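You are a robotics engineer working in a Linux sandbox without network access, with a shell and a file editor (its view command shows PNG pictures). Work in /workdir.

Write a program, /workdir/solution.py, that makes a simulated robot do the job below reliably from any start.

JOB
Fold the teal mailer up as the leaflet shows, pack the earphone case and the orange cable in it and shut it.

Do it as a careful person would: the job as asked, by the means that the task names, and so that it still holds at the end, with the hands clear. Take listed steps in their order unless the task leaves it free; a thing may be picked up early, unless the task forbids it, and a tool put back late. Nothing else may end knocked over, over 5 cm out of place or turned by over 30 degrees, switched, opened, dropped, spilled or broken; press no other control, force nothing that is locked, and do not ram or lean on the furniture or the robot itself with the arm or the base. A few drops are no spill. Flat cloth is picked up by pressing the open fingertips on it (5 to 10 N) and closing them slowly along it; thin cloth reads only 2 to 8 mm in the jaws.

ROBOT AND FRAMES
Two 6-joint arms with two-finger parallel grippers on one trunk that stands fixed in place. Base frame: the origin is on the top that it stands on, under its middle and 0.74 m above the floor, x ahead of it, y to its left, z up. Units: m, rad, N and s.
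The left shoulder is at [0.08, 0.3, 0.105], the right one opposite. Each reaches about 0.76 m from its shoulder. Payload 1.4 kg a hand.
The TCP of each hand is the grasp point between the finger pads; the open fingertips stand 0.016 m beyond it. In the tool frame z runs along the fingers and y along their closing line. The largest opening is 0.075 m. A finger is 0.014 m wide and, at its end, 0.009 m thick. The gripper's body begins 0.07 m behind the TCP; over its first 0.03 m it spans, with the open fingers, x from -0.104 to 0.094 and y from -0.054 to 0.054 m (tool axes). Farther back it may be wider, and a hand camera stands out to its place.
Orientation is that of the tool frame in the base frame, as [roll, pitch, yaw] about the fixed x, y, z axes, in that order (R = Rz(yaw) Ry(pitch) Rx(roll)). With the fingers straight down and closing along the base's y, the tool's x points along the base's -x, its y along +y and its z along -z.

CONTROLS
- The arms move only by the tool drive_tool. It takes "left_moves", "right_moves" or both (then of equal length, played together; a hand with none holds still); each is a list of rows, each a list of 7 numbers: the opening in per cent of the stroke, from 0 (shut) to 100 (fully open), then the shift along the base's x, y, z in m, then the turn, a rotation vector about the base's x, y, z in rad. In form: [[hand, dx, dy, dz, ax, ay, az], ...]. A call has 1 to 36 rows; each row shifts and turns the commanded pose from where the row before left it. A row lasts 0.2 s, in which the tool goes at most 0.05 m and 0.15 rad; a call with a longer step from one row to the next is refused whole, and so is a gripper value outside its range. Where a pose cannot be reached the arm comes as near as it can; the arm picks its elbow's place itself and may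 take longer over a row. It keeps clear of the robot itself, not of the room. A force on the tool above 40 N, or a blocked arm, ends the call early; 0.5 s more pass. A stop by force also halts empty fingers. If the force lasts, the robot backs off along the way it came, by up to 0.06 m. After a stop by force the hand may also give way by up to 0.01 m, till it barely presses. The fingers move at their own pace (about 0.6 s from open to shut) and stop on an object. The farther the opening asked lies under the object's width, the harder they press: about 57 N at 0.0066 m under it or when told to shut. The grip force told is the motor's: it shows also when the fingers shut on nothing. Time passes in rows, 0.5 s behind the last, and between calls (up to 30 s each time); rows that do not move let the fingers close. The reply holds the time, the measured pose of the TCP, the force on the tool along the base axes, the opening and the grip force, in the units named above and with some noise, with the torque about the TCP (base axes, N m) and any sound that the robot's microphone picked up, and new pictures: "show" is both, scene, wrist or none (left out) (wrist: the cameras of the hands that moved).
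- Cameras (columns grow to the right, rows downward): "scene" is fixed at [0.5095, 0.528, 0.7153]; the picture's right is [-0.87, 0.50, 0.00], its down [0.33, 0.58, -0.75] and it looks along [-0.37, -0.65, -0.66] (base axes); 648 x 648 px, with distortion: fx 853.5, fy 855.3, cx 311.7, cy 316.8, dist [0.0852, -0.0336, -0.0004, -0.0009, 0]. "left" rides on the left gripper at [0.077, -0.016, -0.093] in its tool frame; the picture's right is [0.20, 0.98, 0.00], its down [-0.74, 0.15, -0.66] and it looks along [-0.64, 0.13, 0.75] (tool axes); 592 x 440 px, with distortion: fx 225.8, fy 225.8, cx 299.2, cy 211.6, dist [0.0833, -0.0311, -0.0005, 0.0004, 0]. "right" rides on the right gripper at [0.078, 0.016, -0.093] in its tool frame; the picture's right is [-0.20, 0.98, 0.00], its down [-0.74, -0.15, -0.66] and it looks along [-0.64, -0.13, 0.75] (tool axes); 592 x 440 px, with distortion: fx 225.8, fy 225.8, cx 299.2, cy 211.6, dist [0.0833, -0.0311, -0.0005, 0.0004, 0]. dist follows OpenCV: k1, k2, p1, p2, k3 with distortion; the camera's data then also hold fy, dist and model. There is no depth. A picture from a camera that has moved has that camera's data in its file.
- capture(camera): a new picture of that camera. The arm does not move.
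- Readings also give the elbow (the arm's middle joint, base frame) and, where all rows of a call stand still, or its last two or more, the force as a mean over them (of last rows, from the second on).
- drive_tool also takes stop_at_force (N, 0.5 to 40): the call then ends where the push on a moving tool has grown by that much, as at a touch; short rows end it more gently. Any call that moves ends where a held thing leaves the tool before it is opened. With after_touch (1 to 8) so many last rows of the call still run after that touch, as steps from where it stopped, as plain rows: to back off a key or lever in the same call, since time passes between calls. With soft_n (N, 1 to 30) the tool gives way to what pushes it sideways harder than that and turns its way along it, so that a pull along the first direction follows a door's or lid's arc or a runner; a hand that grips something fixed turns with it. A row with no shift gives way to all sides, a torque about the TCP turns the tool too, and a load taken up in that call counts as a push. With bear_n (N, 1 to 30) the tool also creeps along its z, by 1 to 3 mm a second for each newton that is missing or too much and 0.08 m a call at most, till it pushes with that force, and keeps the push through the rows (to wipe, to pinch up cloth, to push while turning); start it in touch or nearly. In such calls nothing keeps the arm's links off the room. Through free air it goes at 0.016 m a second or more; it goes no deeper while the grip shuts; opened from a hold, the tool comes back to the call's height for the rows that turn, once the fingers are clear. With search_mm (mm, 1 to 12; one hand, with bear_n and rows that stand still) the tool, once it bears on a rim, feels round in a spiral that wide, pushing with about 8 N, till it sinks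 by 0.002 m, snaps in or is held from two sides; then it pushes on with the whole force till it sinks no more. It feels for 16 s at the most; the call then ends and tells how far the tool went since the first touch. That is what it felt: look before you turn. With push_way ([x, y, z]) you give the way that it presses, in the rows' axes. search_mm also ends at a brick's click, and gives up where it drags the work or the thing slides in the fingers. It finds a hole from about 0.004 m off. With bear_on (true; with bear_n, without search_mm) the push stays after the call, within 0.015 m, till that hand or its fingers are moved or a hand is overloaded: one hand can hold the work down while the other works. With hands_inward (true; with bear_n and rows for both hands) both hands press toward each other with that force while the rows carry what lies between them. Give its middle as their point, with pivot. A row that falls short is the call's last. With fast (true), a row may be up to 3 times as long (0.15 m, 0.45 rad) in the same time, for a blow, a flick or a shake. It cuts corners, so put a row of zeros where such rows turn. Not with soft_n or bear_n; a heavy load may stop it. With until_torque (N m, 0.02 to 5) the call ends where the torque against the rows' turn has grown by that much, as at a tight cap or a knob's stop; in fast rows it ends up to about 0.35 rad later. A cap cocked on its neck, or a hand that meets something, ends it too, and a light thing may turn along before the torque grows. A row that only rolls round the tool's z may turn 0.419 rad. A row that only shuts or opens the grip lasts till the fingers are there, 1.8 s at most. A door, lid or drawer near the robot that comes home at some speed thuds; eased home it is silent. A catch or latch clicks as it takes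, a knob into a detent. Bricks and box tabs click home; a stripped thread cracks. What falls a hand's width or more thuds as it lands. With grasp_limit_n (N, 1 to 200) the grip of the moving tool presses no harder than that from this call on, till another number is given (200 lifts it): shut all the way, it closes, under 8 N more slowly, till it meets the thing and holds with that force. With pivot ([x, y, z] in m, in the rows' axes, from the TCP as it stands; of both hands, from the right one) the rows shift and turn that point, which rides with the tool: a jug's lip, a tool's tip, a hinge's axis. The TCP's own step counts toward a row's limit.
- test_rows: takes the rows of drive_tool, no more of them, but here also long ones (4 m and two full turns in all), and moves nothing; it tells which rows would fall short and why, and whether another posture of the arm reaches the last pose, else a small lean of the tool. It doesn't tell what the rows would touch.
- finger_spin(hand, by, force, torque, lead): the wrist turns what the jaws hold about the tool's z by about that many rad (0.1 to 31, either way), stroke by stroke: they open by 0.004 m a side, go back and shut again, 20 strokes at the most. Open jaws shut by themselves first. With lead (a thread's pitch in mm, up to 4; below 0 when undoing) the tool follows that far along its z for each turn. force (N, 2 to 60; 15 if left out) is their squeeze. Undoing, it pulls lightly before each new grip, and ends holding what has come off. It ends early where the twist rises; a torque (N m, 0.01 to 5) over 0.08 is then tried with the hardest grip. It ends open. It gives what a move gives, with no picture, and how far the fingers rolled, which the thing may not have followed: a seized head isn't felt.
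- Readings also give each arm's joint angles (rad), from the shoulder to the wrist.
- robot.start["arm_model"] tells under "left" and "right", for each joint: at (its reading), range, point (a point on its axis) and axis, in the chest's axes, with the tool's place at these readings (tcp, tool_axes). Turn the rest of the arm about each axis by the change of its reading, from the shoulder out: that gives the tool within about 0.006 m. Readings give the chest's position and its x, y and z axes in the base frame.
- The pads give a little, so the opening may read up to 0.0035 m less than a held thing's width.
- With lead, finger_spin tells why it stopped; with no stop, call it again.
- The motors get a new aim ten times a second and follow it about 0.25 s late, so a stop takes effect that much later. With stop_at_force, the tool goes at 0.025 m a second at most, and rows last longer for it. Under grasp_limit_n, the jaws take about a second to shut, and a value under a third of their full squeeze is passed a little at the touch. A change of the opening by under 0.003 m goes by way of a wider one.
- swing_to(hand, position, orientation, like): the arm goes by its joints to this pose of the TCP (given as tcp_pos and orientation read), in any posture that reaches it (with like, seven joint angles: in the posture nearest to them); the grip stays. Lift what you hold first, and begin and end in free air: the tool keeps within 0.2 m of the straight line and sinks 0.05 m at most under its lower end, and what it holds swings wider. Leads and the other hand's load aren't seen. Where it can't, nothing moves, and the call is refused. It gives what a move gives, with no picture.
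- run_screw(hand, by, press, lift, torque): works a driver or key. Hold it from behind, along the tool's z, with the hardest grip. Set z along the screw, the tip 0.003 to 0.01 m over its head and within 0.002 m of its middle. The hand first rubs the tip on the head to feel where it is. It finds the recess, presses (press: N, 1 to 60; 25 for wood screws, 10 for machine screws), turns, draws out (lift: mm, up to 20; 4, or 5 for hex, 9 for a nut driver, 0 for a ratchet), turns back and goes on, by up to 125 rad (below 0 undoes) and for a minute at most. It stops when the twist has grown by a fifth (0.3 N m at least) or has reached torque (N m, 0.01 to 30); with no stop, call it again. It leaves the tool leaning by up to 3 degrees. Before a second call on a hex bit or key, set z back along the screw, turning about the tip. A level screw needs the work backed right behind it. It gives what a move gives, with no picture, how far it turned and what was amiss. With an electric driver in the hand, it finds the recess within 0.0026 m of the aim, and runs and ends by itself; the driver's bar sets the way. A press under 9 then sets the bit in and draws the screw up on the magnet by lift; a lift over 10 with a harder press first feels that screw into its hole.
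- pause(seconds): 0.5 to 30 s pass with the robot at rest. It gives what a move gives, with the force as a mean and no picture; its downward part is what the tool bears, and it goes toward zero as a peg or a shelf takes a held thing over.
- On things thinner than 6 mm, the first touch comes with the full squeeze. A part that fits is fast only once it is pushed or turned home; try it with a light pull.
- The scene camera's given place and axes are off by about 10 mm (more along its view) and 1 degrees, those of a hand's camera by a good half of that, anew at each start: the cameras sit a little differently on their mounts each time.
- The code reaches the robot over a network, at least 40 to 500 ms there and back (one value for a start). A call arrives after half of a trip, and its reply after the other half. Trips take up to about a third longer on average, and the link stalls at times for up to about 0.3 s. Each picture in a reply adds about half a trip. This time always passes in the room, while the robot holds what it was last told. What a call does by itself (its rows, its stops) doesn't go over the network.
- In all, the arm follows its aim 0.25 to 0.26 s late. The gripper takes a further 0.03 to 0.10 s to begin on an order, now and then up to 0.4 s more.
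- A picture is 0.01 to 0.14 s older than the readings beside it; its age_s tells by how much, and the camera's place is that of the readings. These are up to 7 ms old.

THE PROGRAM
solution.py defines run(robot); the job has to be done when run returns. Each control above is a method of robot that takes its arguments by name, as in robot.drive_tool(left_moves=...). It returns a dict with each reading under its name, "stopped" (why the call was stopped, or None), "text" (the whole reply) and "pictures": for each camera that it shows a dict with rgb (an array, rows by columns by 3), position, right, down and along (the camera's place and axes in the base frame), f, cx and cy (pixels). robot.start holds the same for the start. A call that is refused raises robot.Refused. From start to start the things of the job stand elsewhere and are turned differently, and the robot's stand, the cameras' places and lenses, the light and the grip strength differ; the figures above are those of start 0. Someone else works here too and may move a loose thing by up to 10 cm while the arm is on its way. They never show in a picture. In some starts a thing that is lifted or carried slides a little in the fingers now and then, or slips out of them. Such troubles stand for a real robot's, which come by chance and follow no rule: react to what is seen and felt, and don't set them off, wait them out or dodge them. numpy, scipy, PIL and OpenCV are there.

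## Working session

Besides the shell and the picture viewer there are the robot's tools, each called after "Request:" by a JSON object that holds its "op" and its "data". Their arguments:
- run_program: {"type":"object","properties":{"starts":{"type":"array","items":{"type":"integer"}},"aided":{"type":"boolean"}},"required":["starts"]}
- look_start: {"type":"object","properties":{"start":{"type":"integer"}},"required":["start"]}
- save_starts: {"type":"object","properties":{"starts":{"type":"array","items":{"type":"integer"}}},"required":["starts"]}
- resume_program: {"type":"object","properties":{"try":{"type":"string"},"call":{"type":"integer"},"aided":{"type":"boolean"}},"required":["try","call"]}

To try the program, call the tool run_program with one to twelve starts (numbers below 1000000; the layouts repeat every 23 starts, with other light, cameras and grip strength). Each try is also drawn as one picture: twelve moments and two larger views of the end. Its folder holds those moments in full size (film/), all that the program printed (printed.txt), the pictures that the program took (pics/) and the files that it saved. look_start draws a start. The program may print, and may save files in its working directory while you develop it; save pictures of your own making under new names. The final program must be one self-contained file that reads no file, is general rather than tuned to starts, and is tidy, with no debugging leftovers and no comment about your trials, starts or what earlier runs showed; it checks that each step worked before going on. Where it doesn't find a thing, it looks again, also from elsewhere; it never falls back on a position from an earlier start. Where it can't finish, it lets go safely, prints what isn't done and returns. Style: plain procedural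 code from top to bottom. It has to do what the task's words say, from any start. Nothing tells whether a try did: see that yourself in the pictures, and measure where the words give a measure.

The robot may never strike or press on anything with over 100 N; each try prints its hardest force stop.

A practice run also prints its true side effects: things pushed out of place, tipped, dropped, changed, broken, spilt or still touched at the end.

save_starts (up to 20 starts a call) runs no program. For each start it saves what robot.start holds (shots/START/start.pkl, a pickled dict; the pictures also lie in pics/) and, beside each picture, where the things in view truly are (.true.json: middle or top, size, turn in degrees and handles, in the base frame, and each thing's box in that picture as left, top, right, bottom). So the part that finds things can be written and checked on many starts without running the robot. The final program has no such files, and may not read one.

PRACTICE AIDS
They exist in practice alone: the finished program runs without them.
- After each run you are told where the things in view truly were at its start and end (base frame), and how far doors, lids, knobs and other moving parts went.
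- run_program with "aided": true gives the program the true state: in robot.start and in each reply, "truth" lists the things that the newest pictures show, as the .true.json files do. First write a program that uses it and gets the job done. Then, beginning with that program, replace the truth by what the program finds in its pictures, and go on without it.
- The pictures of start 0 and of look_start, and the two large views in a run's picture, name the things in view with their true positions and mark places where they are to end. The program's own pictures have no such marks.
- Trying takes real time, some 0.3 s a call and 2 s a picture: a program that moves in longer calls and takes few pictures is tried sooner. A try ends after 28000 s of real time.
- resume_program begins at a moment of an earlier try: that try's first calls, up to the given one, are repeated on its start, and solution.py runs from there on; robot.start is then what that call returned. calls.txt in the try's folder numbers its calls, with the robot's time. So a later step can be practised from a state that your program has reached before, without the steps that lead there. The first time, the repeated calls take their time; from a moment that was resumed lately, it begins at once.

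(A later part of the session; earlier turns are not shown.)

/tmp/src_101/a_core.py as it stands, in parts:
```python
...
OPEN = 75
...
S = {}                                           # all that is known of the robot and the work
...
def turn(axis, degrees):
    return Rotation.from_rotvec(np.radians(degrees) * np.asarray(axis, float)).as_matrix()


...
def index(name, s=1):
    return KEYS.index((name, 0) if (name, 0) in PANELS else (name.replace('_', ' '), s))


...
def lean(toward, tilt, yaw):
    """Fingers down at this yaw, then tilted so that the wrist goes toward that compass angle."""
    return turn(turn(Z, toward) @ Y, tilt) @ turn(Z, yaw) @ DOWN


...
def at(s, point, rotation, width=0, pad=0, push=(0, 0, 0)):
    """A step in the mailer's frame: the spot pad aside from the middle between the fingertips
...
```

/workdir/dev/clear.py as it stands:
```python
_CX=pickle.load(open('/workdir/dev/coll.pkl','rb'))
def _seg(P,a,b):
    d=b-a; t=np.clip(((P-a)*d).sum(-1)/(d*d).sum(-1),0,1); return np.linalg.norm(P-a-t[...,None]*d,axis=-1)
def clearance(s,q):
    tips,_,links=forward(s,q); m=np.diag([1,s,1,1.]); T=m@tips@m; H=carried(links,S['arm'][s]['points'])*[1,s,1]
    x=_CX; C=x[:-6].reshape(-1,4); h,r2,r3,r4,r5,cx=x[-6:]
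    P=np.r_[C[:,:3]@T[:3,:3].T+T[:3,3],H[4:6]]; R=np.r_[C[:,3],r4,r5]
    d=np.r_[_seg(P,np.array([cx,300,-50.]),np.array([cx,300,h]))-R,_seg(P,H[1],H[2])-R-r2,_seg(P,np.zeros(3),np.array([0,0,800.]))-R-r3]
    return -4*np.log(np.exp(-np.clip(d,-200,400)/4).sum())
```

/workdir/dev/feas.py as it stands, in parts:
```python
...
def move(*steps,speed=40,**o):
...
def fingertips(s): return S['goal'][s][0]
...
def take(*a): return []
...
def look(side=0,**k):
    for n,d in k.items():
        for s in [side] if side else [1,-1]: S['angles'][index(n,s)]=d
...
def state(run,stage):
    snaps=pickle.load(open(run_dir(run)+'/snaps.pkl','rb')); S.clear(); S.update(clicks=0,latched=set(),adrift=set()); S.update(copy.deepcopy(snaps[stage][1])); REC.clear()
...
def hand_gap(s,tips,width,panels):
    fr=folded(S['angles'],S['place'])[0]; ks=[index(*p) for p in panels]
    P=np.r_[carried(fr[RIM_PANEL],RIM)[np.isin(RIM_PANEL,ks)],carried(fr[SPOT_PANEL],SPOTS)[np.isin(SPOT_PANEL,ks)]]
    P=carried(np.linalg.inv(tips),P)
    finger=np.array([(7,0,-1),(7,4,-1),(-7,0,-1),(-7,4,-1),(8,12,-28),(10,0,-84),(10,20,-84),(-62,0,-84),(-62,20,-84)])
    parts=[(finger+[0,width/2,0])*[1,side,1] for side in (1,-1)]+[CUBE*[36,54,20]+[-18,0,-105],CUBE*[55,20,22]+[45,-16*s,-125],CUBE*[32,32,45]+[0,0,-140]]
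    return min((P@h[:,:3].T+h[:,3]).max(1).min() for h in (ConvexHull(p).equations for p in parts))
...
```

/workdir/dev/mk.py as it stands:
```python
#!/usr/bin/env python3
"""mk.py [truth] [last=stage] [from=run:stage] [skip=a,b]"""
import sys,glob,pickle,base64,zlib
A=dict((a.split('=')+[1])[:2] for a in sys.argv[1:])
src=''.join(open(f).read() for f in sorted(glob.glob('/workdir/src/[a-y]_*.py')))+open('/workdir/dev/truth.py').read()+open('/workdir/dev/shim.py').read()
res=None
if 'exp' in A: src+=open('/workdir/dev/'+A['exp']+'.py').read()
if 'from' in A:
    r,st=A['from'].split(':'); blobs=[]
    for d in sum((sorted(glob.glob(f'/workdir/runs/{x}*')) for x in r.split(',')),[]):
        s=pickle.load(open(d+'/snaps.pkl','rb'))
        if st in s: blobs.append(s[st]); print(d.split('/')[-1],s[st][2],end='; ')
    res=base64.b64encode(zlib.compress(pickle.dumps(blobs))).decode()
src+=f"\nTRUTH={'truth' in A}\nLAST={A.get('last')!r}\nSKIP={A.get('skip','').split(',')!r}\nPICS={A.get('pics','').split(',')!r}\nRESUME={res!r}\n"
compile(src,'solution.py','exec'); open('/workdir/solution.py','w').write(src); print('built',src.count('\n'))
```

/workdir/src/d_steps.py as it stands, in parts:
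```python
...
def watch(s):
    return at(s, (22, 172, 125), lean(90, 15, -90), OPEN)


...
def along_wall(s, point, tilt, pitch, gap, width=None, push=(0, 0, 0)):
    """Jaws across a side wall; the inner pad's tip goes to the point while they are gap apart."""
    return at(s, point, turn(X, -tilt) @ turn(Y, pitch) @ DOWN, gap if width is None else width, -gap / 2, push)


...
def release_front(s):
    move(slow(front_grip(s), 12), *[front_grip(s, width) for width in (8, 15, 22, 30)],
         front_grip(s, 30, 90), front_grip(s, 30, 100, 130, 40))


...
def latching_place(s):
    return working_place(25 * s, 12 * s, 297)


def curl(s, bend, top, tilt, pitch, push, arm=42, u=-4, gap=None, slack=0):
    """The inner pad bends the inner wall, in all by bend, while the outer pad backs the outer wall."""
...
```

```bash
cd /workdir && cat > /tmp/g4.py <<'EOF'
exec(open('/workdir/dev/feas.py').read())
state('101_start110','sideR'); s=-1
S['place']=latching_place(s); S['angles'][index('back')]=86; S['angles'][index('lid')]=0; S['angles'][index('wing',-1)]=5
for du in (0,-4,-8):
    t=''
    for a in ((35,25,56,25,42,-4),(55,42,48,26,42,-4),(72,55,40,28,42,-4),(87,63,33,28,42,-6),(98,72,24,27,42,-8),(112,88,14,25,40,-11),(125,95,7,23,38,-13),(140,100,2,21,37,-14),(160,100,-5,20,35,-15)):
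        st=curl(s,*a[:4],(0,0,0),a[4],a[5]+du)[s]
        t+=' %d'%hand_gap(s,st[0],st[1],[('lid',0),('wing',s),('back',0),('tuck',0)])
    print(du,t)
EOF
python3 /tmp/g4.py; cat > dev/x3.py <<'EOF'

def latch_side(s):
    def clamp(u, width, force, tilt=-5):
        return along_wall(s, (u, 82 - 0.5 * (tilt + 5), 31), tilt, 20, 14, width, -force * turn(Y, 18) @ Z)

    clicks = S['clicks']
    move(curl(s, 87, 63, 33, 28, (0, -1, -3), u=-4), speed=12)
    release_front(-s)
    move(watch(-s))
    look(side=s, outer=90, top=68, inner=22)
    move(curl(s, 98, 72, 24, 27, (0, 0, -3), 42, -6), curl(s, 112, 88, 14, 25, (0, 0, -3), 40, -9),
         curl(s, 125, 95, 7, 23, (0, 0, -4), 38, -12), curl(s, 140, 100, 2, 21, (0, 0, -4), 37, -14))
    move(at(-s, (30, -10, 90), lean(90, 35, -90), OPEN)); take(1,-1,0)
    move(watch(-s))
    if fingertips(s)[2, 3] > 40:
        print('JAM')
        move(curl(s, 105, 80, 18, 26, (0, 0, 0), 42, -8), curl(s, 105, 80, 18, 26, (0, 0, 0), 42, -20), speed=10)
        take(1,-1,0)
        move(curl(s, 112, 88, 14, 25, (0, 0, -3), 40, -18),
         curl(s, 125, 95, 7, 23, (0, 0, -4), 38, -17), curl(s, 140, 100, 2, 21, (0, 0, -4), 37, -16))
        take(1,-1,0)
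    raise Done
EOF
python3 dev/mk.py from=101_start110:sideR exp=x3
```

```text
0  39 39 38 30 16 9 3 0 -4
-4  36 35 35 28 15 6 0 -2 -7
-8  33 32 33 27 13 4 -2 -5 -8
101_start110 283; built 1797
```

```bash
cd /workdir; ls src dev; wc -l src/*.py; cat dev/x3.py; cat dev/ed.py
```

```text
dev:
chk.py
clear.py
col.pkl
col2.pkl
coll.pkl
crop.py
dry.py
e1.py
e2.py
e3.py
e4.py
e5.py
e6.py
e7.py
e8.py
e9.py
ed.py
ev.py
feas.py
fitcol.py
fitcol2.py
fitcol3.py
geo.py
geo0.py
lib.py
m.py
mk.py
mk.sh
off.py
p1.py
p10.py
p2.py
p3.py
p4.py
p5.py
p6.py
p7.py
p8.py
p9.py
pl.sh
pr.sh
rect.py
sheet.py
shim.py
spheres.pkl
tl.py
top.py
truth.py
v0.py
x1.py
x2.py
x3.py

src:
a_core.py
b_vision.py
c_find.py
d_steps.py
e_close.py
y_run.py
  348 src/a_core.py
  274 src/b_vision.py
  100 src/c_find.py
  625 src/d_steps.py
  233 src/e_close.py
   56 src/y_run.py
 1636 total

def latch_side(s):
    def clamp(u, width, force, tilt=-5):
        return along_wall(s, (u, 82 - 0.5 * (tilt + 5), 31), tilt, 20, 14, width, -force * turn(Y, 18) @ Z)

    clicks = S['clicks']
    move(curl(s, 87, 63, 33, 28, (0, -1, -3), u=-4), speed=12)
    release_front(-s)
    move(watch(-s))
    look(side=s, outer=90, top=68, inner=22)
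    move(curl(s, 98, 72, 24, 27, (0, 0, -3), 42, -6), curl(s, 112, 88, 14, 25, (0, 0, -3), 40, -9),
         curl(s, 125, 95, 7, 23, (0, 0, -4), 38, -12), curl(s, 140, 100, 2, 21, (0, 0, -4), 37, -14))
    move(at(-s, (30, -10, 90), lean(90, 35, -90), OPEN)); take(1,-1,0)
    move(watch(-s))
    if fingertips(s)[2, 3] > 40:
        print('JAM')
        move(curl(s, 105, 80, 18, 26, (0, 0, 0), 42, -8), curl(s, 105, 80, 18, 26, (0, 0, 0), 42, -20), speed=10)
        take(1,-1,0)
        move(curl(s, 112, 88, 14, 25, (0, 0, -3), 40, -18),
         curl(s, 125, 95, 7, 23, (0, 0, -4), 38, -17), curl(s, 140, 100, 2, 21, (0, 0, -4), 37, -16))
        take(1,-1,0)
    raise Done
"""exec me; then f('d'); rep(a,b); saved at once"""
import glob
def f(x):
    global P,T
    P=x if '/' in x else glob.glob(f'/workdir/src/{x}_*.py')[0]; T=open(P).read()
def rep(a,b,n=1):
    global T
    assert T.count(a)>=1,('missing',a)
    assert n is None or T.count(a)==n,('count',T.count(a),a)
    T=T.replace(a,b); open(P,'w').write(T)
def between(a,b,new):
    global T
    i=T.index(a); j=T.index(b,i+1) if b else len(T); T=T[:i]+new+T[j:]; open(P,'w').write(T)
```

```bash
cd /workdir; cat src/d_steps.py
```

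```text
# ---------------------------------------------------------------- poses and moves that the steps share

def both(pose, *args):
    return pose(1, *args) | pose(-1, *args)


def watch(s):
    return at(s, (22, 172, 125), lean(90, 15, -90), OPEN)


def aside(s):
    return goal(s, (260, s * max(290, 260 + s * S['place'][1]), 140), lean(90 * s, 5, -70 * s), OPEN)


def ready(s, width=0):
    return at(s, (0, 200, 100), lean(90, 45, -50), width)


def along_wall(s, point, tilt, pitch, gap, width=None, push=(0, 0, 0)):
    """Jaws across a side wall; the inner pad's tip goes to the point while they are gap apart."""
    return at(s, point, turn(X, -tilt) @ turn(Y, pitch) @ DOWN, gap if width is None else width, -gap / 2, push)


def sideways(s, point, width, pad=0, roll=0, tilt=61, toward=90, push=(0, 0, 0)):
    """The hand comes from the side with its jaws along u."""
    return at(s, point, turn(Y, roll) @ lean(toward, tilt, toward - 180), width, pad, push)


def spring(stiffness, degrees, arm):
    """The force that holds a crease of this stiffness (N m per rad) at an angle, at this arm."""
    return 1000 * stiffness * np.radians(0.46 * degrees + 5) * np.clip(degrees / 20, 0, 1) / arm


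def press_down(pose, force, above=25):
    """Hold the card to the table; pose(z, force) gives the hand."""
    move(pose(above), slow(pose(2), 8), slow(pose(2, force), 8))


def push_home(s, step):
    """Push ever harder, until the fingertips have come to the step's goal."""
    pose, width, push = step[s]
    for share in (0.4, 0.7, 1, 1.3, 1.6):
        move(step | {s: (pose, width, share * push)}, speed=12)
        if (pose[:3, 3] - fingertips(s)[:3, 3]) @ push < 2 * np.linalg.norm(push):
            break


def shutting(pose):
    """Steps that shut the jaws gently; pose(width) gives the hand."""
    return [lasting(pose(34), 2)] + [pose(width) for width in (27, 21, 16, 11, 7, 4, 0, 0)]


def carry(target, hands, parts=5):
    """Slide the mailer to a new place; hands() gives the poses that hold it."""
    start, steps = S['place'], []
    for share in np.arange(1, parts + 1) / parts:
        S['place'] = start + share * (np.array(target) - start)
        steps.append(hands())
    move(*steps, speed=10)


def working_place(y=0, yaw=0, x=305):
    return np.array([min(x, S['edge'] - 18), y, yaw])


def in_mailer(point):
    return carried(np.linalg.inv(mailer_frame(S['place'])), point)


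def front_grip(s, width=0, z=22, v=None, u=57.5, force=0, against=0):
    return at(s, (u, S['hold'] if v is None else v, z), lean(82, 37, -90), width, push=(-against, 0, -force))


def check_unmoved():
    last = S['place']
    look()
    require(np.abs(S['place'] - last).max() < 15, 'the mailer has been moved')


def grip_front(s):
    """Take the front wall in the jaws, and bring the mailer back if it lies far out of the way."""
    S['hold'] = 45
    move(front_grip(s, OPEN, 115, 160), front_grip(s, OPEN, 95, 90), front_grip(s, OPEN, 85))
    check_unmoved()
    move(slow(front_grip(s, OPEN), 20), *shutting(lambda width: front_grip(s, width)))
    look(front=86)
    u, v, z = in_mailer(fingertips(s)[:3, 3])
    require(read_width(s) > 1.2 and abs(u - 60) < 12 and z < 40, 'the front wall is not in the jaws')
    S['hold'] = s * v
    if (np.abs(S['place'] - working_place()) > (80, 65, 25)).any():
        move(aside(-s))
        carry(working_place(), lambda: front_grip(s))
        move(watch(-s))
        look()


def release_front(s):
    move(slow(front_grip(s), 12), *[front_grip(s, width) for width in (8, 15, 22, 30)],
         front_grip(s, 30, 90), front_grip(s, 30, 100, 130, 40))


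def withdraw():
    """Let go, draw the hands back along their fingers and bring them aside."""
    def back(s, far, up):
        pose = poses[s]
        return goal(s, pose[:3, 3] - far * pose[:3, 2] + up * Z, pose[:3, :3], min(OPEN, widths[s] + 25))

    def outward(s):
        u, v, z = in_mailer(fingertips(s)[:3, 3])
        return at(s, (np.clip(u, -60, 40), max(s * v, 210), max(z, 110)), lean(90, 40, -60), min(OPEN, widths[s] + 25))

    for s in (1, -1):
        take_stock(s)
    poses, widths = {s: fingertips(s) for s in (1, -1)}, {s: read_width(s) for s in (1, -1)}
    busy = [s for s in (1, -1) if np.abs(in_mailer(poses[s][:3, 3])[1]) < 240 or poses[s][2, 3] < 60]
    for s in sorted(busy, key=lambda s: 1.2 < widths[s] < 8):  # a hand that holds the card lets go last
        with suppress(Trouble):
            move(lasting(back(s, 0, 0), 4), back(s, 40, 3), back(s, 65, 25), speed=15, grasp_limit_n=200)
    for s in busy:
        with suppress(Trouble):
            move(outward(s), speed=25)
    move(both(aside), speed=25)


# ---------------------------------------------------------------- getting ready

def calibrate(postures, views):
    """Learn the errors of the joints and cameras from views of the flat blank."""
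    for posture in postures:
        move(posture)
        views = views + take(1, -1)
    known = {key: S[key] for key in ('errors', 'certainty')}
    S['angles'] = np.zeros(len(KEYS))
    search(views[:3], S['place'], (15, 15, 6), (15, 15, 6))
    if fit(views, np.zeros(len(KEYS)), (45, 35, 25, 18, 12, 8, 5, 4, 4), learn=True) < 0.8:
        S.update(known)
        raise Trouble('the views of the flat mailer do not agree')
    S['edge_views'] += views
    front, left = (table_edge(S['edge_views'], axis) for axis in (0, 1))
    require(front < 500, "the table's front edge is not in sight")
    S.update({'edge': front, 'left edge': left})
    S['views'] = views
    for s in (1, -1):
        take_stock(s)


def find_blank():
    S.update(place=np.array([250., 0, 0]), edge_views=[])
    move(both(lambda s: at(s, (0, 290, 150), lean(90, 5, -80), OPEN)))
    views = take(1, -1, 0)
    search(views, (220, -40, 0), (120, 220, 56), (20, 20, 8))
    found = S['place']
    S['place'] = np.array([max(found[0], 250), np.clip(found[1], -130, 100), 0])
    postures = [both(lambda s: at(s, (0, 160, 110), lean(90, 10, -70), OPEN)),
                both(lambda s: at(s, (10, 150, 90), lean(90, 35, -40), OPEN)),
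                both(lambda s: at(s, (-10, 110, 100), DOWN, OPEN))]
    S['place'] = found
    calibrate(postures, views)


def peer(s, width=OPEN):
    """A pose from which the hand's camera sees into the box."""
    return at(s, (4, 25, 90), lean(90, 0, -90), width)


def find(thing):
    """Where the thing lies; the hands look round for it if need be."""
    def far(x, y):
        return [both(lambda s: goal(s, (x, s * y, 140), lean(90 * s, 5, -70 * s), OPEN))]

    tour = [far(260, 290), far(260, 420), far(300, 500), far(270, 220)]
    if len(S['latched']) == 2:
        tour.append([watch(1), peer(1)])
    while (seen := spot(thing, S['views'])) is None or seen[3] < 0.4:
        require(tour, f'the {thing} is not in sight')
        move(*tour.pop(0))
        S['views'] = take(1, -1, 0)
    return seen


def reachable(s, steps):
    """Whether the hand can take these poses without meeting its limits or the robot."""
    rows, q, last = [], S['posture'][s], S['sent'][s]
    for step in steps:
        pose = step[s][0]
        q = inverse(s, pose, q)
        tips, asked = forward(s, q)[0], command(s, q, np.zeros(3))
        if np.linalg.norm(tips[:3, 3] - pose[:3, 3]) > 2 or np.linalg.norm(turn_between(tips, pose)) > 0.05:
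            return False
        rows.append([100., *map(float, (asked[:3, 3] - last[:3, 3]) / 1000), *map(float, turn_between(last, asked))])
        last = asked
    return 'every row is in reach' in S['robot'].test_rows(**{NAME[s] + '_moves': rows})['text']


def over(s, place, rotation, z, width=OPEN):
    """The hand at height z over a thing, on a way in that leans half as much as the fingers."""
    way = Z - rotation[:, 2]
    return goal(s, np.r_[place[:2], 10] + (z - 10) * way / way[2], rotation, width)


def choose_grip(s, seen, grips):
    """The first of the grips, at the least tilt, that the hand can take with room to spare. A grip
    is (the hand's turn against the thing's length, the yaw that the hand should be near)."""
    to_base = S['arm'][s]['points'][0, :2] - seen[:2]
    nearer = seen[:2] + 14 * to_base / np.linalg.norm(to_base)
    for against, near in grips:
        yaw = (seen[2] + against - near + 90) % 180 - 90 + near
        for rotation in (lean(yaw, tilt, yaw) for tilt in (0, 12, 25, 38)):
            if reachable(s, [over(s, seen, rotation, z) for z in (70, 35, 4)] + [over(s, nearer, rotation, 2)]):
                return against, rotation
    raise Trouble('no grip is in reach')


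def pick_up(thing, s, grips):
    """Take the thing with hand s; returns where it lay, the grip's turn and the hand's rotation."""
    seen = find(thing)
    for _ in range(4):
        against, rotation = choose_grip(s, seen, grips)
        move(over(s, seen, rotation, 70))
        last, S['views'] = seen, take(s)
        seen = find(thing)
        if np.hypot(*(seen - last)[:2]) < 6 and abs((seen[2] - last[2] + 90) % 180 - 90) < 8:
            break
    else:
        raise Trouble(f'the {thing} does not lie still')
    move(over(s, seen, rotation, 30), slow(over(s, seen, rotation, 4), 10))
    move(lasting(over(s, seen, rotation, 4, 0), 5), grasp_limit_n=30)
    move(over(s, seen, rotation, 70, 0), speed=20)
    check_hold(thing, s)
    return seen, against, rotation


def holds(thing, s):
    return read_width(s) > 0.35 * SIZES[thing][1]


def check_hold(thing, s):
    require(holds(thing, s), f'the {thing} is not in the hand')


def put_down(s, place, rotation):
    move(over(s, place, rotation, 70, 0), over(s, place, rotation, 20, 0), slow(over(s, place, rotation, 3, 0), 8), speed=30)
    move(lasting(over(s, place, rotation, 3), 4), slow(over(s, place, rotation, 70), 20), grasp_limit_n=200)


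def park_case():
    """Set the case down where the mailer does not pass and the left hand can take it later."""
    def parked(x, y, yaw, _):
        return y < 0 or (x > 190 and y > 275 and abs(yaw % 180 - 90) < 30)

    if parked(*find('earphone case')):
        return
    _, against, rotation = pick_up('earphone case', 1, [(0, -60), (90, 0)])
    heading = np.degrees(np.arctan2(-rotation[1, 0], -rotation[0, 0]))
    put_down(1, (228, 305), turn(Z, against - 80 - heading) @ rotation)
    S['views'] = take(1)
    require(parked(*find('earphone case')), "the earphone case lies in the mailer's way")


def drag(route):
    """Take the blank by the rims of its front ears and slide it from place to place."""
    def beside(v, z):
        return both(lambda s: at(s, (82, v, z), tilts[s]))

    def skimming(s, v):
        """The finger barely touches the table, and dips once it is past the edge."""
        past = carried(mailer_frame(S['place']), np.array([82., s * v, 0]))[0] - S['edge']
        return at(s, (82, v, max(floors[s] - np.interp(past, (38, 54), (2.5, 7)), -12)), tilts[s])

    def clear_of_shoulder(s):
        u, v = [82, 168] - in_mailer(S['arm'][s]['points'][0])[:2] * [1, s]
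        return lean(np.degrees(np.arctan2(v, u)), np.interp(np.hypot(u, v), (130, 190, 420, 500), (25, 0, 0, -18)), 0)

    for _ in range(4):
        last, tilts = S['place'], {s: clear_of_shoulder(s) for s in (1, -1)}
        move(beside(168, 70))
        look()
        if np.abs(S['place'] - last).max() < 10:
            break
    move(beside(168, 25), slow(beside(168, -12), 8))
    floors = {s: fingertips(s)[2, 3] for s in (1, -1)}
    move(beside(168, 4), both(skimming, 160), both(skimming, 132), speed=8)
    if abs(np.linalg.norm((fingertips(1) - fingertips(-1))[:3, 3]) - 298) < 14:
        for target in route:
            carry(target + 0.04 * (target - S['place']) * X, lambda: both(skimming, 132))
    move(both(skimming, 170), beside(170, 70), speed=20)
    look()


def way_to_edge():
    """The places at which the blank lies with its front wall over the table's edge. A short table needs three: the lid
    only comes up well ahead of the trunk, the side flap has to get round the case, and the right hand needs room."""
    x = S['edge']
    return np.array([(x - 17, 32, 0)] if x > 338 else [(x + 28, 32, 0), (x + 20, 138, 0), (x - 12, 138, 0)])


def bring_to(route):
    for _ in range(4):
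        if (np.abs(S['place'] - route[-1]) < (6, 14, 3.5)).all():
            return
        drag(route[np.abs(route - S['place'])[:, 1].argmin():])
    raise Trouble("the mailer does not come to the table's edge")


def calibrate_at_edge():
    bring_to(way_to_edge()[:1])
    calibrate([both(lambda s: at(s, (-40, 110, 110), DOWN, OPEN)),
               both(lambda s: along_wall(s, (0, 110, 70), 30, 22, 50)),
               both(lambda s: at(s, (-30, 200, 70), lean(90, 50, -30), OPEN)),
               both(lambda s: at(s, (0, 150, 60), lean(90, 37, -90), OPEN)),
               both(ready, OPEN)], S['views'][-3:])
    move(both(watch))


# ---------------------------------------------------------------- the front and back walls

def across_lid(point, tilt, roll, push=(0, 0, 0), toward=90):
    """The right hand, wide open, with the pad of its lower finger at the point."""
    return at(-1, point, lean(toward, tilt, toward - 90 + roll), OPEN, 37, push)


def under_lid(degrees, arm, v, tilt, roll, off, stiffness=0.5):
    point, way = on('back', -56.5 - arm, v, off, back=degrees)
    return across_lid(point, tilt, roll, way * spring(stiffness, degrees, arm))


def beside_lid(degrees):
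    """The way by which the right hand comes to the half raised lid."""
    return [across_lid((-20, 210, 100), 40, 30, toward=92),
            *[under_lid(degrees, 108, v, 66, 0.85 * degrees + 3, 12, 0) for v in (170, 92)]]


def lift_lid():
    """Tip the blank on the table's edge, slip a finger under the lid's wing and lift the lid half way."""
    def lever(z):
        return at(1, (104, 60, z), lean(150, 15, -30))

    def anchor(z, force=0):
        return at(1, (min(0, ledge - 22), 0, z), lean(54, 46, -90), push=(0, 0, -force))

    bring_to(way_to_edge()[:1])
    ledge = S['edge'] + 20 - S['place'][0]
    move(lever(70) | ready(-1, OPEN), lever(25) | across_lid((-90, 165, 70), 30, 0),
         across_lid((-160, 155, 35), 62, 10), across_lid((-168, 155, 12), 66, 10))
    move(lever(-0.29 * (104 - ledge)), speed=6)
    move(across_lid((-170, 105, 12), 66, 10), speed=15)
    move(slow(lever(25), 8), anchor(45))
    press_down(anchor, 23)
    move(under_lid(20, 112, 98, 66, 20, 4), under_lid(40, 110, 95, 66, 38, 1), under_lid(62, 108, 92, 66, 55, -2),
         under_lid(85, 105, 90, 66, 68, -5), under_lid(105, 102, 88, 66, 75, -8), under_lid(85, 105, 90, 66, 68, -5, 0.3),
         under_lid(62, 108, 90, 66, 55, -2, 0), *beside_lid(52)[:0:-1], speed=15)
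    move(beside_lid(52)[0], slow(anchor(4), 15), anchor(30), both(ready), both(watch))
    look(back=52)
    require(angle('back') > 35, 'the lid has not come up')


def raise_back():
    """Swing the lid far over, so that the back wall stays up."""
    def anchor(z, force=0):
        return at(1, (14, 112, z), lean(88, 54, 0), push=(0, 0, -force))

    bring_to(way_to_edge())
    way_in = beside_lid(angle('back'))
    move(ready(1) | ready(-1, OPEN), anchor(25) | way_in[0], way_in[1], slow(way_in[2], 20))
    press_down(anchor, 25)
    move(under_lid(62, 108, 84, 66, 55, -2, 0.2), under_lid(85, 105, 80, 66, 68, -5), under_lid(105, 102, 74, 66, 75, -8),
         under_lid(122, 100, 70, 64, 78, -9), under_lid(138, 98, 70, 60, 80, -10), under_lid(152, 98, 70, 56, 80, -10), speed=15)
    move(under_lid(122, 100, 72, 64, 78, -5, 0.2), under_lid(100, 102, 76, 66, 75, -2, 0), under_lid(85, 105, 80, 66, 68, 3, 0),
         *beside_lid(76)[:0:-1], speed=12)
    move(way_in[0], slow(anchor(4), 15), anchor(30), both(ready), both(watch))
    look(back=72)
    require(angle('back') > 60, 'the back wall has not come up')


def raise_front():
    def anchor(z, force=0):
        return at(1, (-15, -15, z), lean(92, 30, -90), push=(0, 0, -force))

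    def fold(degrees, toward, tilt, arm, off, stiffness=0.45):
        point, way = on('front', 56.5 + arm, np.interp(degrees, (0, 30, 90), (70, 62, 35)), off, front=degrees)
        return at(-1, point, lean(toward, tilt, np.interp(degrees, (0, 60), (18, 0))), push=way * spring(stiffness, degrees, arm))

    move(at(-1, (100, 150, 70), lean(100, 35, 0)) | at(1, (30, 100, 40), lean(92, 42, -45)),
         at(1, (10, 40, 30), lean(92, 33, -82)), at(-1, (138, 72, 20), lean(88, 60, 18)) | anchor(25))
    press_down(anchor, 19)
    move(at(-1, (136, 70, -30), lean(88, 60, 18)), at(-1, (110, 70, -30), lean(82, 61, 18)), speed=15)
    move(fold(0, 82, 61, 54, 20), fold(30, 81, 61, 52, 12), fold(60, 79, 61, 50, 8), fold(90, 76, 58, 50, 8),
         fold(115, 74, 54, 48, 8), fold(135, 75, 50, 48, 7), fold(155, 77, 48, 50, 6, 0.5), speed=12)
    push_home(-1, fold(164, 77, 48, 50, 4, 0.8))
    wait(10)
    move(fold(135, 80, 47, 48, 9, 0), fold(110, 80, 47, 48, 11, 0), fold(85, 80, 47, 48, 13, 0),
         fold(80, 80, 47, 95, 13, 0), speed=15)
    move(slow(anchor(4), 15), anchor(40), at(1, (0, 60, 85), lean(90, 34, -85)),
         at(1, (0, 150, 95), lean(90, 45, -50)) | at(-1, (20, 200, 100), lean(95, 45, -30)), both(watch))
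    look(front=90, front_ear=-20)
    require(angle('front') > 78, 'the front wall has not come up')


def set_back():
    """Bend the back wall far over by itself, so that it stays upright."""
    def anchor(z, force=0, v=122):
        return at(1, (-2, v, z), lean(90, 54, 0), push=(0, 0, -force))

    def fold(degrees, toward, tilt, off, stiffness=0.45):
        point, way = on('back', -104.5, 60, off, back=degrees)
        return at(-1, point, lean(toward, tilt, -90), push=way * spring(stiffness, degrees, 48))

    move(both(ready), anchor(70, v=150) | at(-1, (-85, 200, 70), lean(125, 58, -70)),
         anchor(25) | at(-1, (-98, 165, 42), lean(148, 62, -90)))
    press_down(anchor, 24)
    move(at(-1, (-98, 60, 42), lean(150, 62, -90)), speed=25)
    move(fold(72, 150, 62, 8, 0), fold(90, 145, 56, 8, 0.1), fold(108, 140, 48, 8, 0.2), fold(125, 135, 38, 7, 0.3),
         fold(140, 130, 30, 6), fold(155, 125, 25, 5, 0.55), fold(172, 122, 22, 5, 0.6), speed=12)
    wait(10)
    move(fold(135, 130, 32, 7, 0), fold(110, 140, 48, 9, 0), fold(85, 145, 56, 11, 0),
         at(-1, (-88, 60, 46), lean(145, 58, -90)), speed=15)
    move(at(-1, (-88, 170, 48), lean(140, 58, -90)), at(-1, (-40, 210, 100), lean(100, 45, -50)), speed=25)
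    move(slow(anchor(4), 15), anchor(30), both(ready), both(watch))
    look(back=95, back_ear=-35, lid=0, front=72)
    require(angle('back') > 84, 'the back wall does not stand upright')


# ---------------------------------------------------------------- the ears

def fold_back_ear(s):
    def fold(degrees, off=8, stiffness=0.08, back=86):
        point, way = on('back ear', -78, 128, off, back=back, back_ear=degrees)
        return at(s, point, lean(90, 55, -10), push=way * spring(stiffness, degrees, 38))

    move(at(s, (-30, 190, 70), lean(90, 50, -30)), at(s, (-80, 168, 40), lean(90, 55, -10)),
         at(s, (-104, 158, 26), lean(90, 55, -10)), at(s, (-106, 124, 23), lean(90, 55, -10)))
    move(fold(-35, 14), fold(-10, 12), fold(25, 11), fold(60), fold(90), fold(115), fold(138), speed=12)
    push_home(s, fold(164, 2, 0.1, 80))
    wait(8)
    move(fold(140, 8, 0), fold(115, 8, 0), fold(90, 14, 0), at(s, (-20, 160, 50), lean(90, 55, -10)), speed=20)


def fold_front_ear(s):
    def finger(point, push=(0, 0, 0)):
        return at(s, point, lean(90, 39, -90), push=push)

    def fold(degrees, off=9, stiffness=0.07):
        point, way = on('front ear', 78.5, 130, off, front=89, front_ear=degrees)
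        return finger(point, way * spring(stiffness, degrees, 40))

    move(at(s, (10, 165, 90), lean(90, 48, -50)), finger((50, 150, 90)), finger((100, 130, 85)), finger((100, 127, 22)))
    move(fold(-10, 12), fold(25), fold(60), fold(90), fold(115), fold(135), speed=12)
    push_home(s, fold(150, 7))
    wait(7)
    move(fold(135, 9, 0), fold(115, 9, 0), fold(90, 14, 0), finger((15, 130, 40)), speed=20)
    move(finger((15, 160, 100)))


def fold_ears(s):
    """Fold in the ears of one side that still stand out, while the other hand holds the front wall."""
    grip_front(-s)
    carry(working_place(yaw=-14 * s), lambda: front_grip(-s) | ready(s))
    look()
    if angle('back_ear', s) < 80:
        fold_back_ear(s)
        move(ready(s))
        look(side=s, back=80, back_ear=95)
    if angle('front_ear', s) < 80:
        fold_front_ear(s)
    release_front(-s)
    move(both(watch))
    look(side=s, back=77, back_ear=95, front_ear=95)
    require(min(angle('back_ear', s), angle('front_ear', s)) >= 80, 'an ear still stands out')


# ---------------------------------------------------------------- the side walls

def flatten_wing(s):
    """Push the lid's wing back out of the side flap's way, while the other hand holds the front wall."""
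    def fold(degrees, off, force=0):
        point, way = on('wing', -176, 118, -CARD - off, back=angle('back'), lid=angle('lid'), wing=degrees)
        return sideways(s, point, 0, push=-force * way)

    bent = angle('wing', s)
    move(sideways(s, (-5, 165, 130), 0), slow(fold(bent, 24), 25), slow(fold(0, 8, 1), 8), slow(fold(-14, 6, 2), 8))
    wait(1)
    move(slow(fold(0, 24), 15), sideways(s, (-5, 185, 125), 0), ready(s))


def make_way(s):
    """The back wall must stand nearly upright, so that its ear fits under the side wall's top,
    and yet the lid's wing must stay behind the rising flap."""
    carry(working_place(18 * s, x=320), lambda: front_grip(-s) | at(s, (0, 220, 100), lean(95, 48, -35)))
    look()
    if s < 0 or angle('wing', s) > 12:  # the lid was lifted by its right wing
        flatten_wing(s)
        look(side=s, wing=2, back=84)
    for _ in range(3):
        if 82 < angle('back') < 90 - 0.5 * angle('lid'):
            return
        grip_lid(s)
        release_lid(s)
        move(ready(s))
        look(back=87)
    raise Trouble("the back wall does not stand so that the side wall can be rolled")


def raise_side(s):
    """Tip the mailer to get a finger under the side flap, stand its outer wall up and bend the rest inward."""
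    def finger(v, z):
        return at(s, (2, v, z), lean(90, 58, 0))

    def tipped(degrees):
        rotation = turn(X, -degrees)
        return at(-s, rotation @ [57.5, S['hold'] - 94.5, 22] + 94.5 * Y, rotation @ lean(82, 37, -90))

    def lift(outer, bend, arm, off, tilt, pitch, force, width=0):
        point, way = on('inner', 0, 163.2 + arm, off, outer=outer, top=0.6 * bend, inner=0.4 * bend)
        return along_wall(s, point, tilt, pitch, width, push=way * force)

    move(finger(245, 50), lasting(slow(finger(245, 15) | tipped(10), 12), 8), slow(finger(198, 15), 12))
    move(lasting(front_grip(-s), 5), front_grip(-s, force=14), speed=8)
    for step in (lift(25, 6, 37, 16, 58, 5, 0), lift(45, 8, 33, 10, 58, 10, 1), lift(65, 10, 34, 7, 60, 14, 1)):
        move(step, speed=12)
        require(np.linalg.norm((fingertips(s) - step[s][0])[:3, 3]) < 13, 'the fingers have caught on the side flap')
    carry(latching_place(s), lambda: lift(65, 10, 34, 7, 60, 14, 1) | front_grip(-s), 8)
    look(side=s, outer=62, top=5, inner=5)
    require(angle('outer', s) > 40, 'the side flap has not come up')
    move(front_grip(-s, force=14) | lift(68, 10, 35, 6, 60, 20, 1),
         *[lift(68 + width / 12, 10, 35 + width / 25, 6, 60, 22, 1, width) for width in np.linspace(5, OPEN, 11)],
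         lift(90, 14, 42, 3, 60, 24, 1.5, OPEN), speed=12)
    move(curl(s, 35, 25, 56, 25, (0, -2, -1), gap=72), curl(s, 55, 42, 48, 26, (0, -2, -2), slack=2),
         curl(s, 72, 55, 40, 28, (0, -1, -3)), speed=12)


def gather_side(s):
    """Stand a side wall up again that has sprung half open."""
    def jaws(v, z):
        return along_wall(s, (-4, v, z), 33, 28, OPEN)

    carry(latching_place(s), lambda: front_grip(-s) | jaws(110, 120), 8)
    look()
    move(jaws(92, 86) | front_grip(-s, force=14), jaws(60, 88), jaws(33, 84), speed=12)


def latching_place(s):
    return working_place(25 * s, 12 * s, 297)


def curl(s, bend, top, tilt, pitch, push, arm=42, u=-4, gap=None, slack=0):
    """The inner pad bends the inner wall, in all by bend, while the outer pad backs the outer wall."""
    point = on('inner', u, 163.2 + arm, outer=90, top=top, inner=bend - top)[0]
    across, slant = 94.8 + slack - point[1], np.radians(tilt)
    if gap is None:
        gap = across / np.cos(slant) if tilt > 0 else across * np.cos(slant) - (65 - point[2]) * np.sin(slant)
    return lasting(along_wall(s, point, tilt, pitch, min(gap, OPEN), push=push), 2)


def latch_side(s):
    """Roll the inner wall down over the ears and squeeze it against the outer one."""
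    def clamp(u, width, force, tilt=-5):
        return along_wall(s, (u, 82 - 0.5 * (tilt + 5), 31), tilt, 20, 14, width, -force * turn(Y, 18) @ Z)

    clicks = S['clicks']
    move(curl(s, 87, 63, 33, 28, (0, -1, -3), u=-6), speed=12)
    release_front(-s)
    move(watch(-s))
    look(side=s, outer=90, top=68, inner=22)
    require(angle('top', s) + angle('inner', s) > 50, 'the side wall has not bent over')
    move(curl(s, 98, 72, 24, 27, (0, 0, -3), 42, -8), curl(s, 112, 88, 14, 25, (0, 0, -3), 40, -11),
         curl(s, 125, 95, 7, 23, (0, 0, -4), 38, -13), curl(s, 140, 100, 2, 21, (0, 0, -4), 37, -14))
    for u in (-15, -19, -23):
        move(curl(s, 152, 100, -2, 20, (0, 0, -4), 36, u), curl(s, 160, 100, -5, 20, (0, 0, -4), 35, u))
        move(*[clamp(u, width, 4) for width in (19, 14, 8, 0, 0, 0)])
        if read_width(s) < 11.5:
            move(lasting(clamp(u, 0, 10, -13), 4))
            move(lasting(clamp(u, 0, 14, -22), 4))
            if S['clicks'] == clicks:
                move(lasting(clamp(u, 0, 20, -12), 5), grasp_limit_n=15)
            move(lasting(clamp(u, 0, 2), 4))
            break
    pose = fingertips(s)
    away = mailer_frame(S['place'])[:3, :3]
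    move(lasting(goal(s, pose[:3, 3], pose[:3, :3], 38), 3),
         goal(s, pose[:3, 3] + away @ [14, 5 * s, 45], turn(away[:, 0], -10 * s) @ pose[:3, :3], 38), speed=15,
         grasp_limit_n=200)
    move(watch(s))
    look(side=s, outer=90, top=78, inner=101)


def press_side(s, clicked):
    """Press on the side wall's top till its tabs have clicked into their slots."""
    def on_top(u, z, force=0):
        return along_wall(s, (u, 87, z), 0, 17, 0, push=(0, 0, -force))

    for n, (u, force) in enumerate(((0, 16), (0, 23), (20, 23), (-12, 23))):
        if n and clicked():
            break
        move(lasting(on_top(u, 80), 4), slow(on_top(u, 68), 10), slow(on_top(u, 66, force), 8))
        low = fingertips(s)[2, 3] < 54
        move(slow(on_top(u, 70), 15), on_top(u, 80))
        require(not low, 'the side wall does not stand')
    move(along_wall(s, (15, 95, 85), 10, 12, 0), watch(s))


def roll_side(s):
    clicks = S.setdefault(('clicks before', s), S['clicks'])
    grip_front(-s)
    make_way(s)
    if angle('top', s) + angle('inner', s) < 50:
        raise_side(s)
    else:
        gather_side(s)
    latch_side(s)
    press_side(s, lambda: S['clicks'] >= clicks + 2)
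    require(S['clicks'] > clicks, "the side wall's tabs have not clicked")
    for name, degrees in (('outer', 90), ('top', 84), ('inner', 95), ('back ear', 90), ('front ear', 90)):
        S['angles'][index(name, s)] = degrees
    S['latched'].add(s)
    look()


def centre():
    grip_front(1)
    carry(working_place(), lambda: front_grip(1) | watch(-1))
    release_front(1)
    move(both(watch))
    look()
```

Request:
{"op": "resume_program", "data": {"try": "101_start110", "call": 283, "aided": true}}

```text
start 110: the program ran to its end; ended at 733 s after 84 calls; force stops 0; side effects: parcel front is still touched; parcel left side is still touched; parcel left inner is still touched; picture: runs/105_start110/film.png
truly, at the start (base frame, m): teal mailer middle [0.192, -0.151, 0.002], turned 69.0 degrees; earphone case middle [0.161, 0.177, 0.01], turned 73.0 degrees; teal mailer inside top [0.188, -0.15, 0.003], turned 69.0 degrees; orange cable middle [0.213, -0.431, 0.009], turned -179.0 degrees; yellow cloth middle [0.181, -0.615, 0.006]; teal mailer left inner wall middle [0.123, -0.333, 0.002], turned to 0.0 degrees (shut 90.0, open 0.0); teal mailer left wall top middle [0.135, -0.301, 0.002], turned to 0.0 degrees (shut 90.0, open 0.0); teal mailer left front ear middle [0.232, -0.29, 0.002], turned to -0.0 degrees (shut 90.0, open 0.0); teal mailer left outer wall middle [0.148, -0.268, 0.002], turned to -0.0 degrees (shut 90.0, open 0.0); blue towel middle [-0.093, -0.617, 0.01]; teal mailer right inner wall middle [0.261, 0.03, 0.002], turned to 0.0 degrees (shut 90.0, open 0.0); teal mailer left back ear middle [0.07, -0.228, 0.002], turned to 0.0 degrees (shut 90.0, open 0.0); teal mailer right wall top middle [0.249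, -0.002, 0.002], turned to 0.0 degrees (shut 90.0, open 0.0); teal mailer front wall middle [0.274, -0.183, 0.002], turned to 0.0 degrees (shut 90.0, open 0.0); teal mailer right outer wall middle [0.237, -0.035, 0.002], turned to -0.0 degrees (shut 90.0, open 0.0); teal mailer right front ear middle [0.314, -0.075, 0.002], turned to -0.0 degrees (shut 90.0, open 0.0)
truly, at the end (base frame, m): teal mailer middle [0.302, -0.013, 0.002], turned 77.0 degrees; earphone case middle [0.233, 0.305, 0.01], turned 102.0 degrees; teal mailer inside top [0.299, -0.012, 0.003], turned 77.0 degrees; orange cable middle [0.213, -0.431, 0.009], turned -179.0 degrees; teal mailer left inner wall middle [0.287, -0.079, 0.04], turned to 53.0 degrees (shut 90.0, open 0.0); teal mailer left wall top middle [0.282, -0.1, 0.065], turned to 89.9 degrees (shut 90.0, open 0.0); teal mailer left outer wall middle [0.281, -0.104, 0.033], turned to 89.7 degrees (shut 90.0, open 0.0); teal mailer left front ear middle [0.315, -0.108, 0.034], turned to 90.9 degrees (shut 90.0, open 0.0); teal mailer left back ear middle [0.248, -0.092, 0.034], turned to 90.7 degrees (shut 90.0, open 0.0); teal mailer front wall middle [0.361, -0.027, 0.033], turned to 84.0 degrees (shut 90.0, open 0.0); teal mailer back wall middle [0.244, 0.001, 0.033], turned to 84.1 degrees (shut 90.0, open 0.0); teal mailer left lid wing middle [0.212, -0.1, 0.119], turned to 3.2 degrees (shut 90.0, open 0.0); teal mailer right lid wing middle [0.26, 0.106, 0.119], turned to -0.4 degrees (shut 90.0, open 0.0); teal mailer right wall top middle [0.323, 0.075, 0.065], turned to 80.0 degrees (shut 90.0, open 0.0); teal mailer lid middle [0.236, 0.003, 0.119], turned to -0.1 degrees (shut 90.0, open 0.0); teal mailer right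 outer wall middle [0.324, 0.078, 0.033], turned to 89.6 degrees (shut 90.0, open 0.0)
truly, parts that move: teal mailer left inner wall turns from 90 (shut) to 0 (open) degrees: 0 at the start, 0 to 53 on the way, 53 at the end; teal mailer left wall top turns from 90 (shut) to 0 (open) degrees: 0 at the start, 0 to 89.9 on the way, 89.9 at the end; teal mailer left front ear turns from 90 (shut) to 0 (open) degrees: -0 at the start, -36.9 to 164.5 on the way, 90.9 at the end; teal mailer left outer wall turns from 90 (shut) to 0 (open) degrees: -0 at the start, -0 to 91.1 on the way, 89.7 at the end; teal mailer right inner wall turns from 90 (shut) to 0 (open) degrees: 0 at the start, 0 to 111.9 on the way, 99.3 at the end; teal mailer left back ear turns from 90 (shut) to 0 (open) degrees: 0 at the start, -66 to 164.3 on the way, 90.7 at the end; teal mailer right wall top turns from 90 (shut) to 0 (open) degrees: 0 at the start, 0 to 95.9 on the way, 80 at the end; teal mailer front wall turns from 90 (shut) to 0 (open) degrees: 0 at the start, -1.7 to 150 on the way, 84 at the end
```

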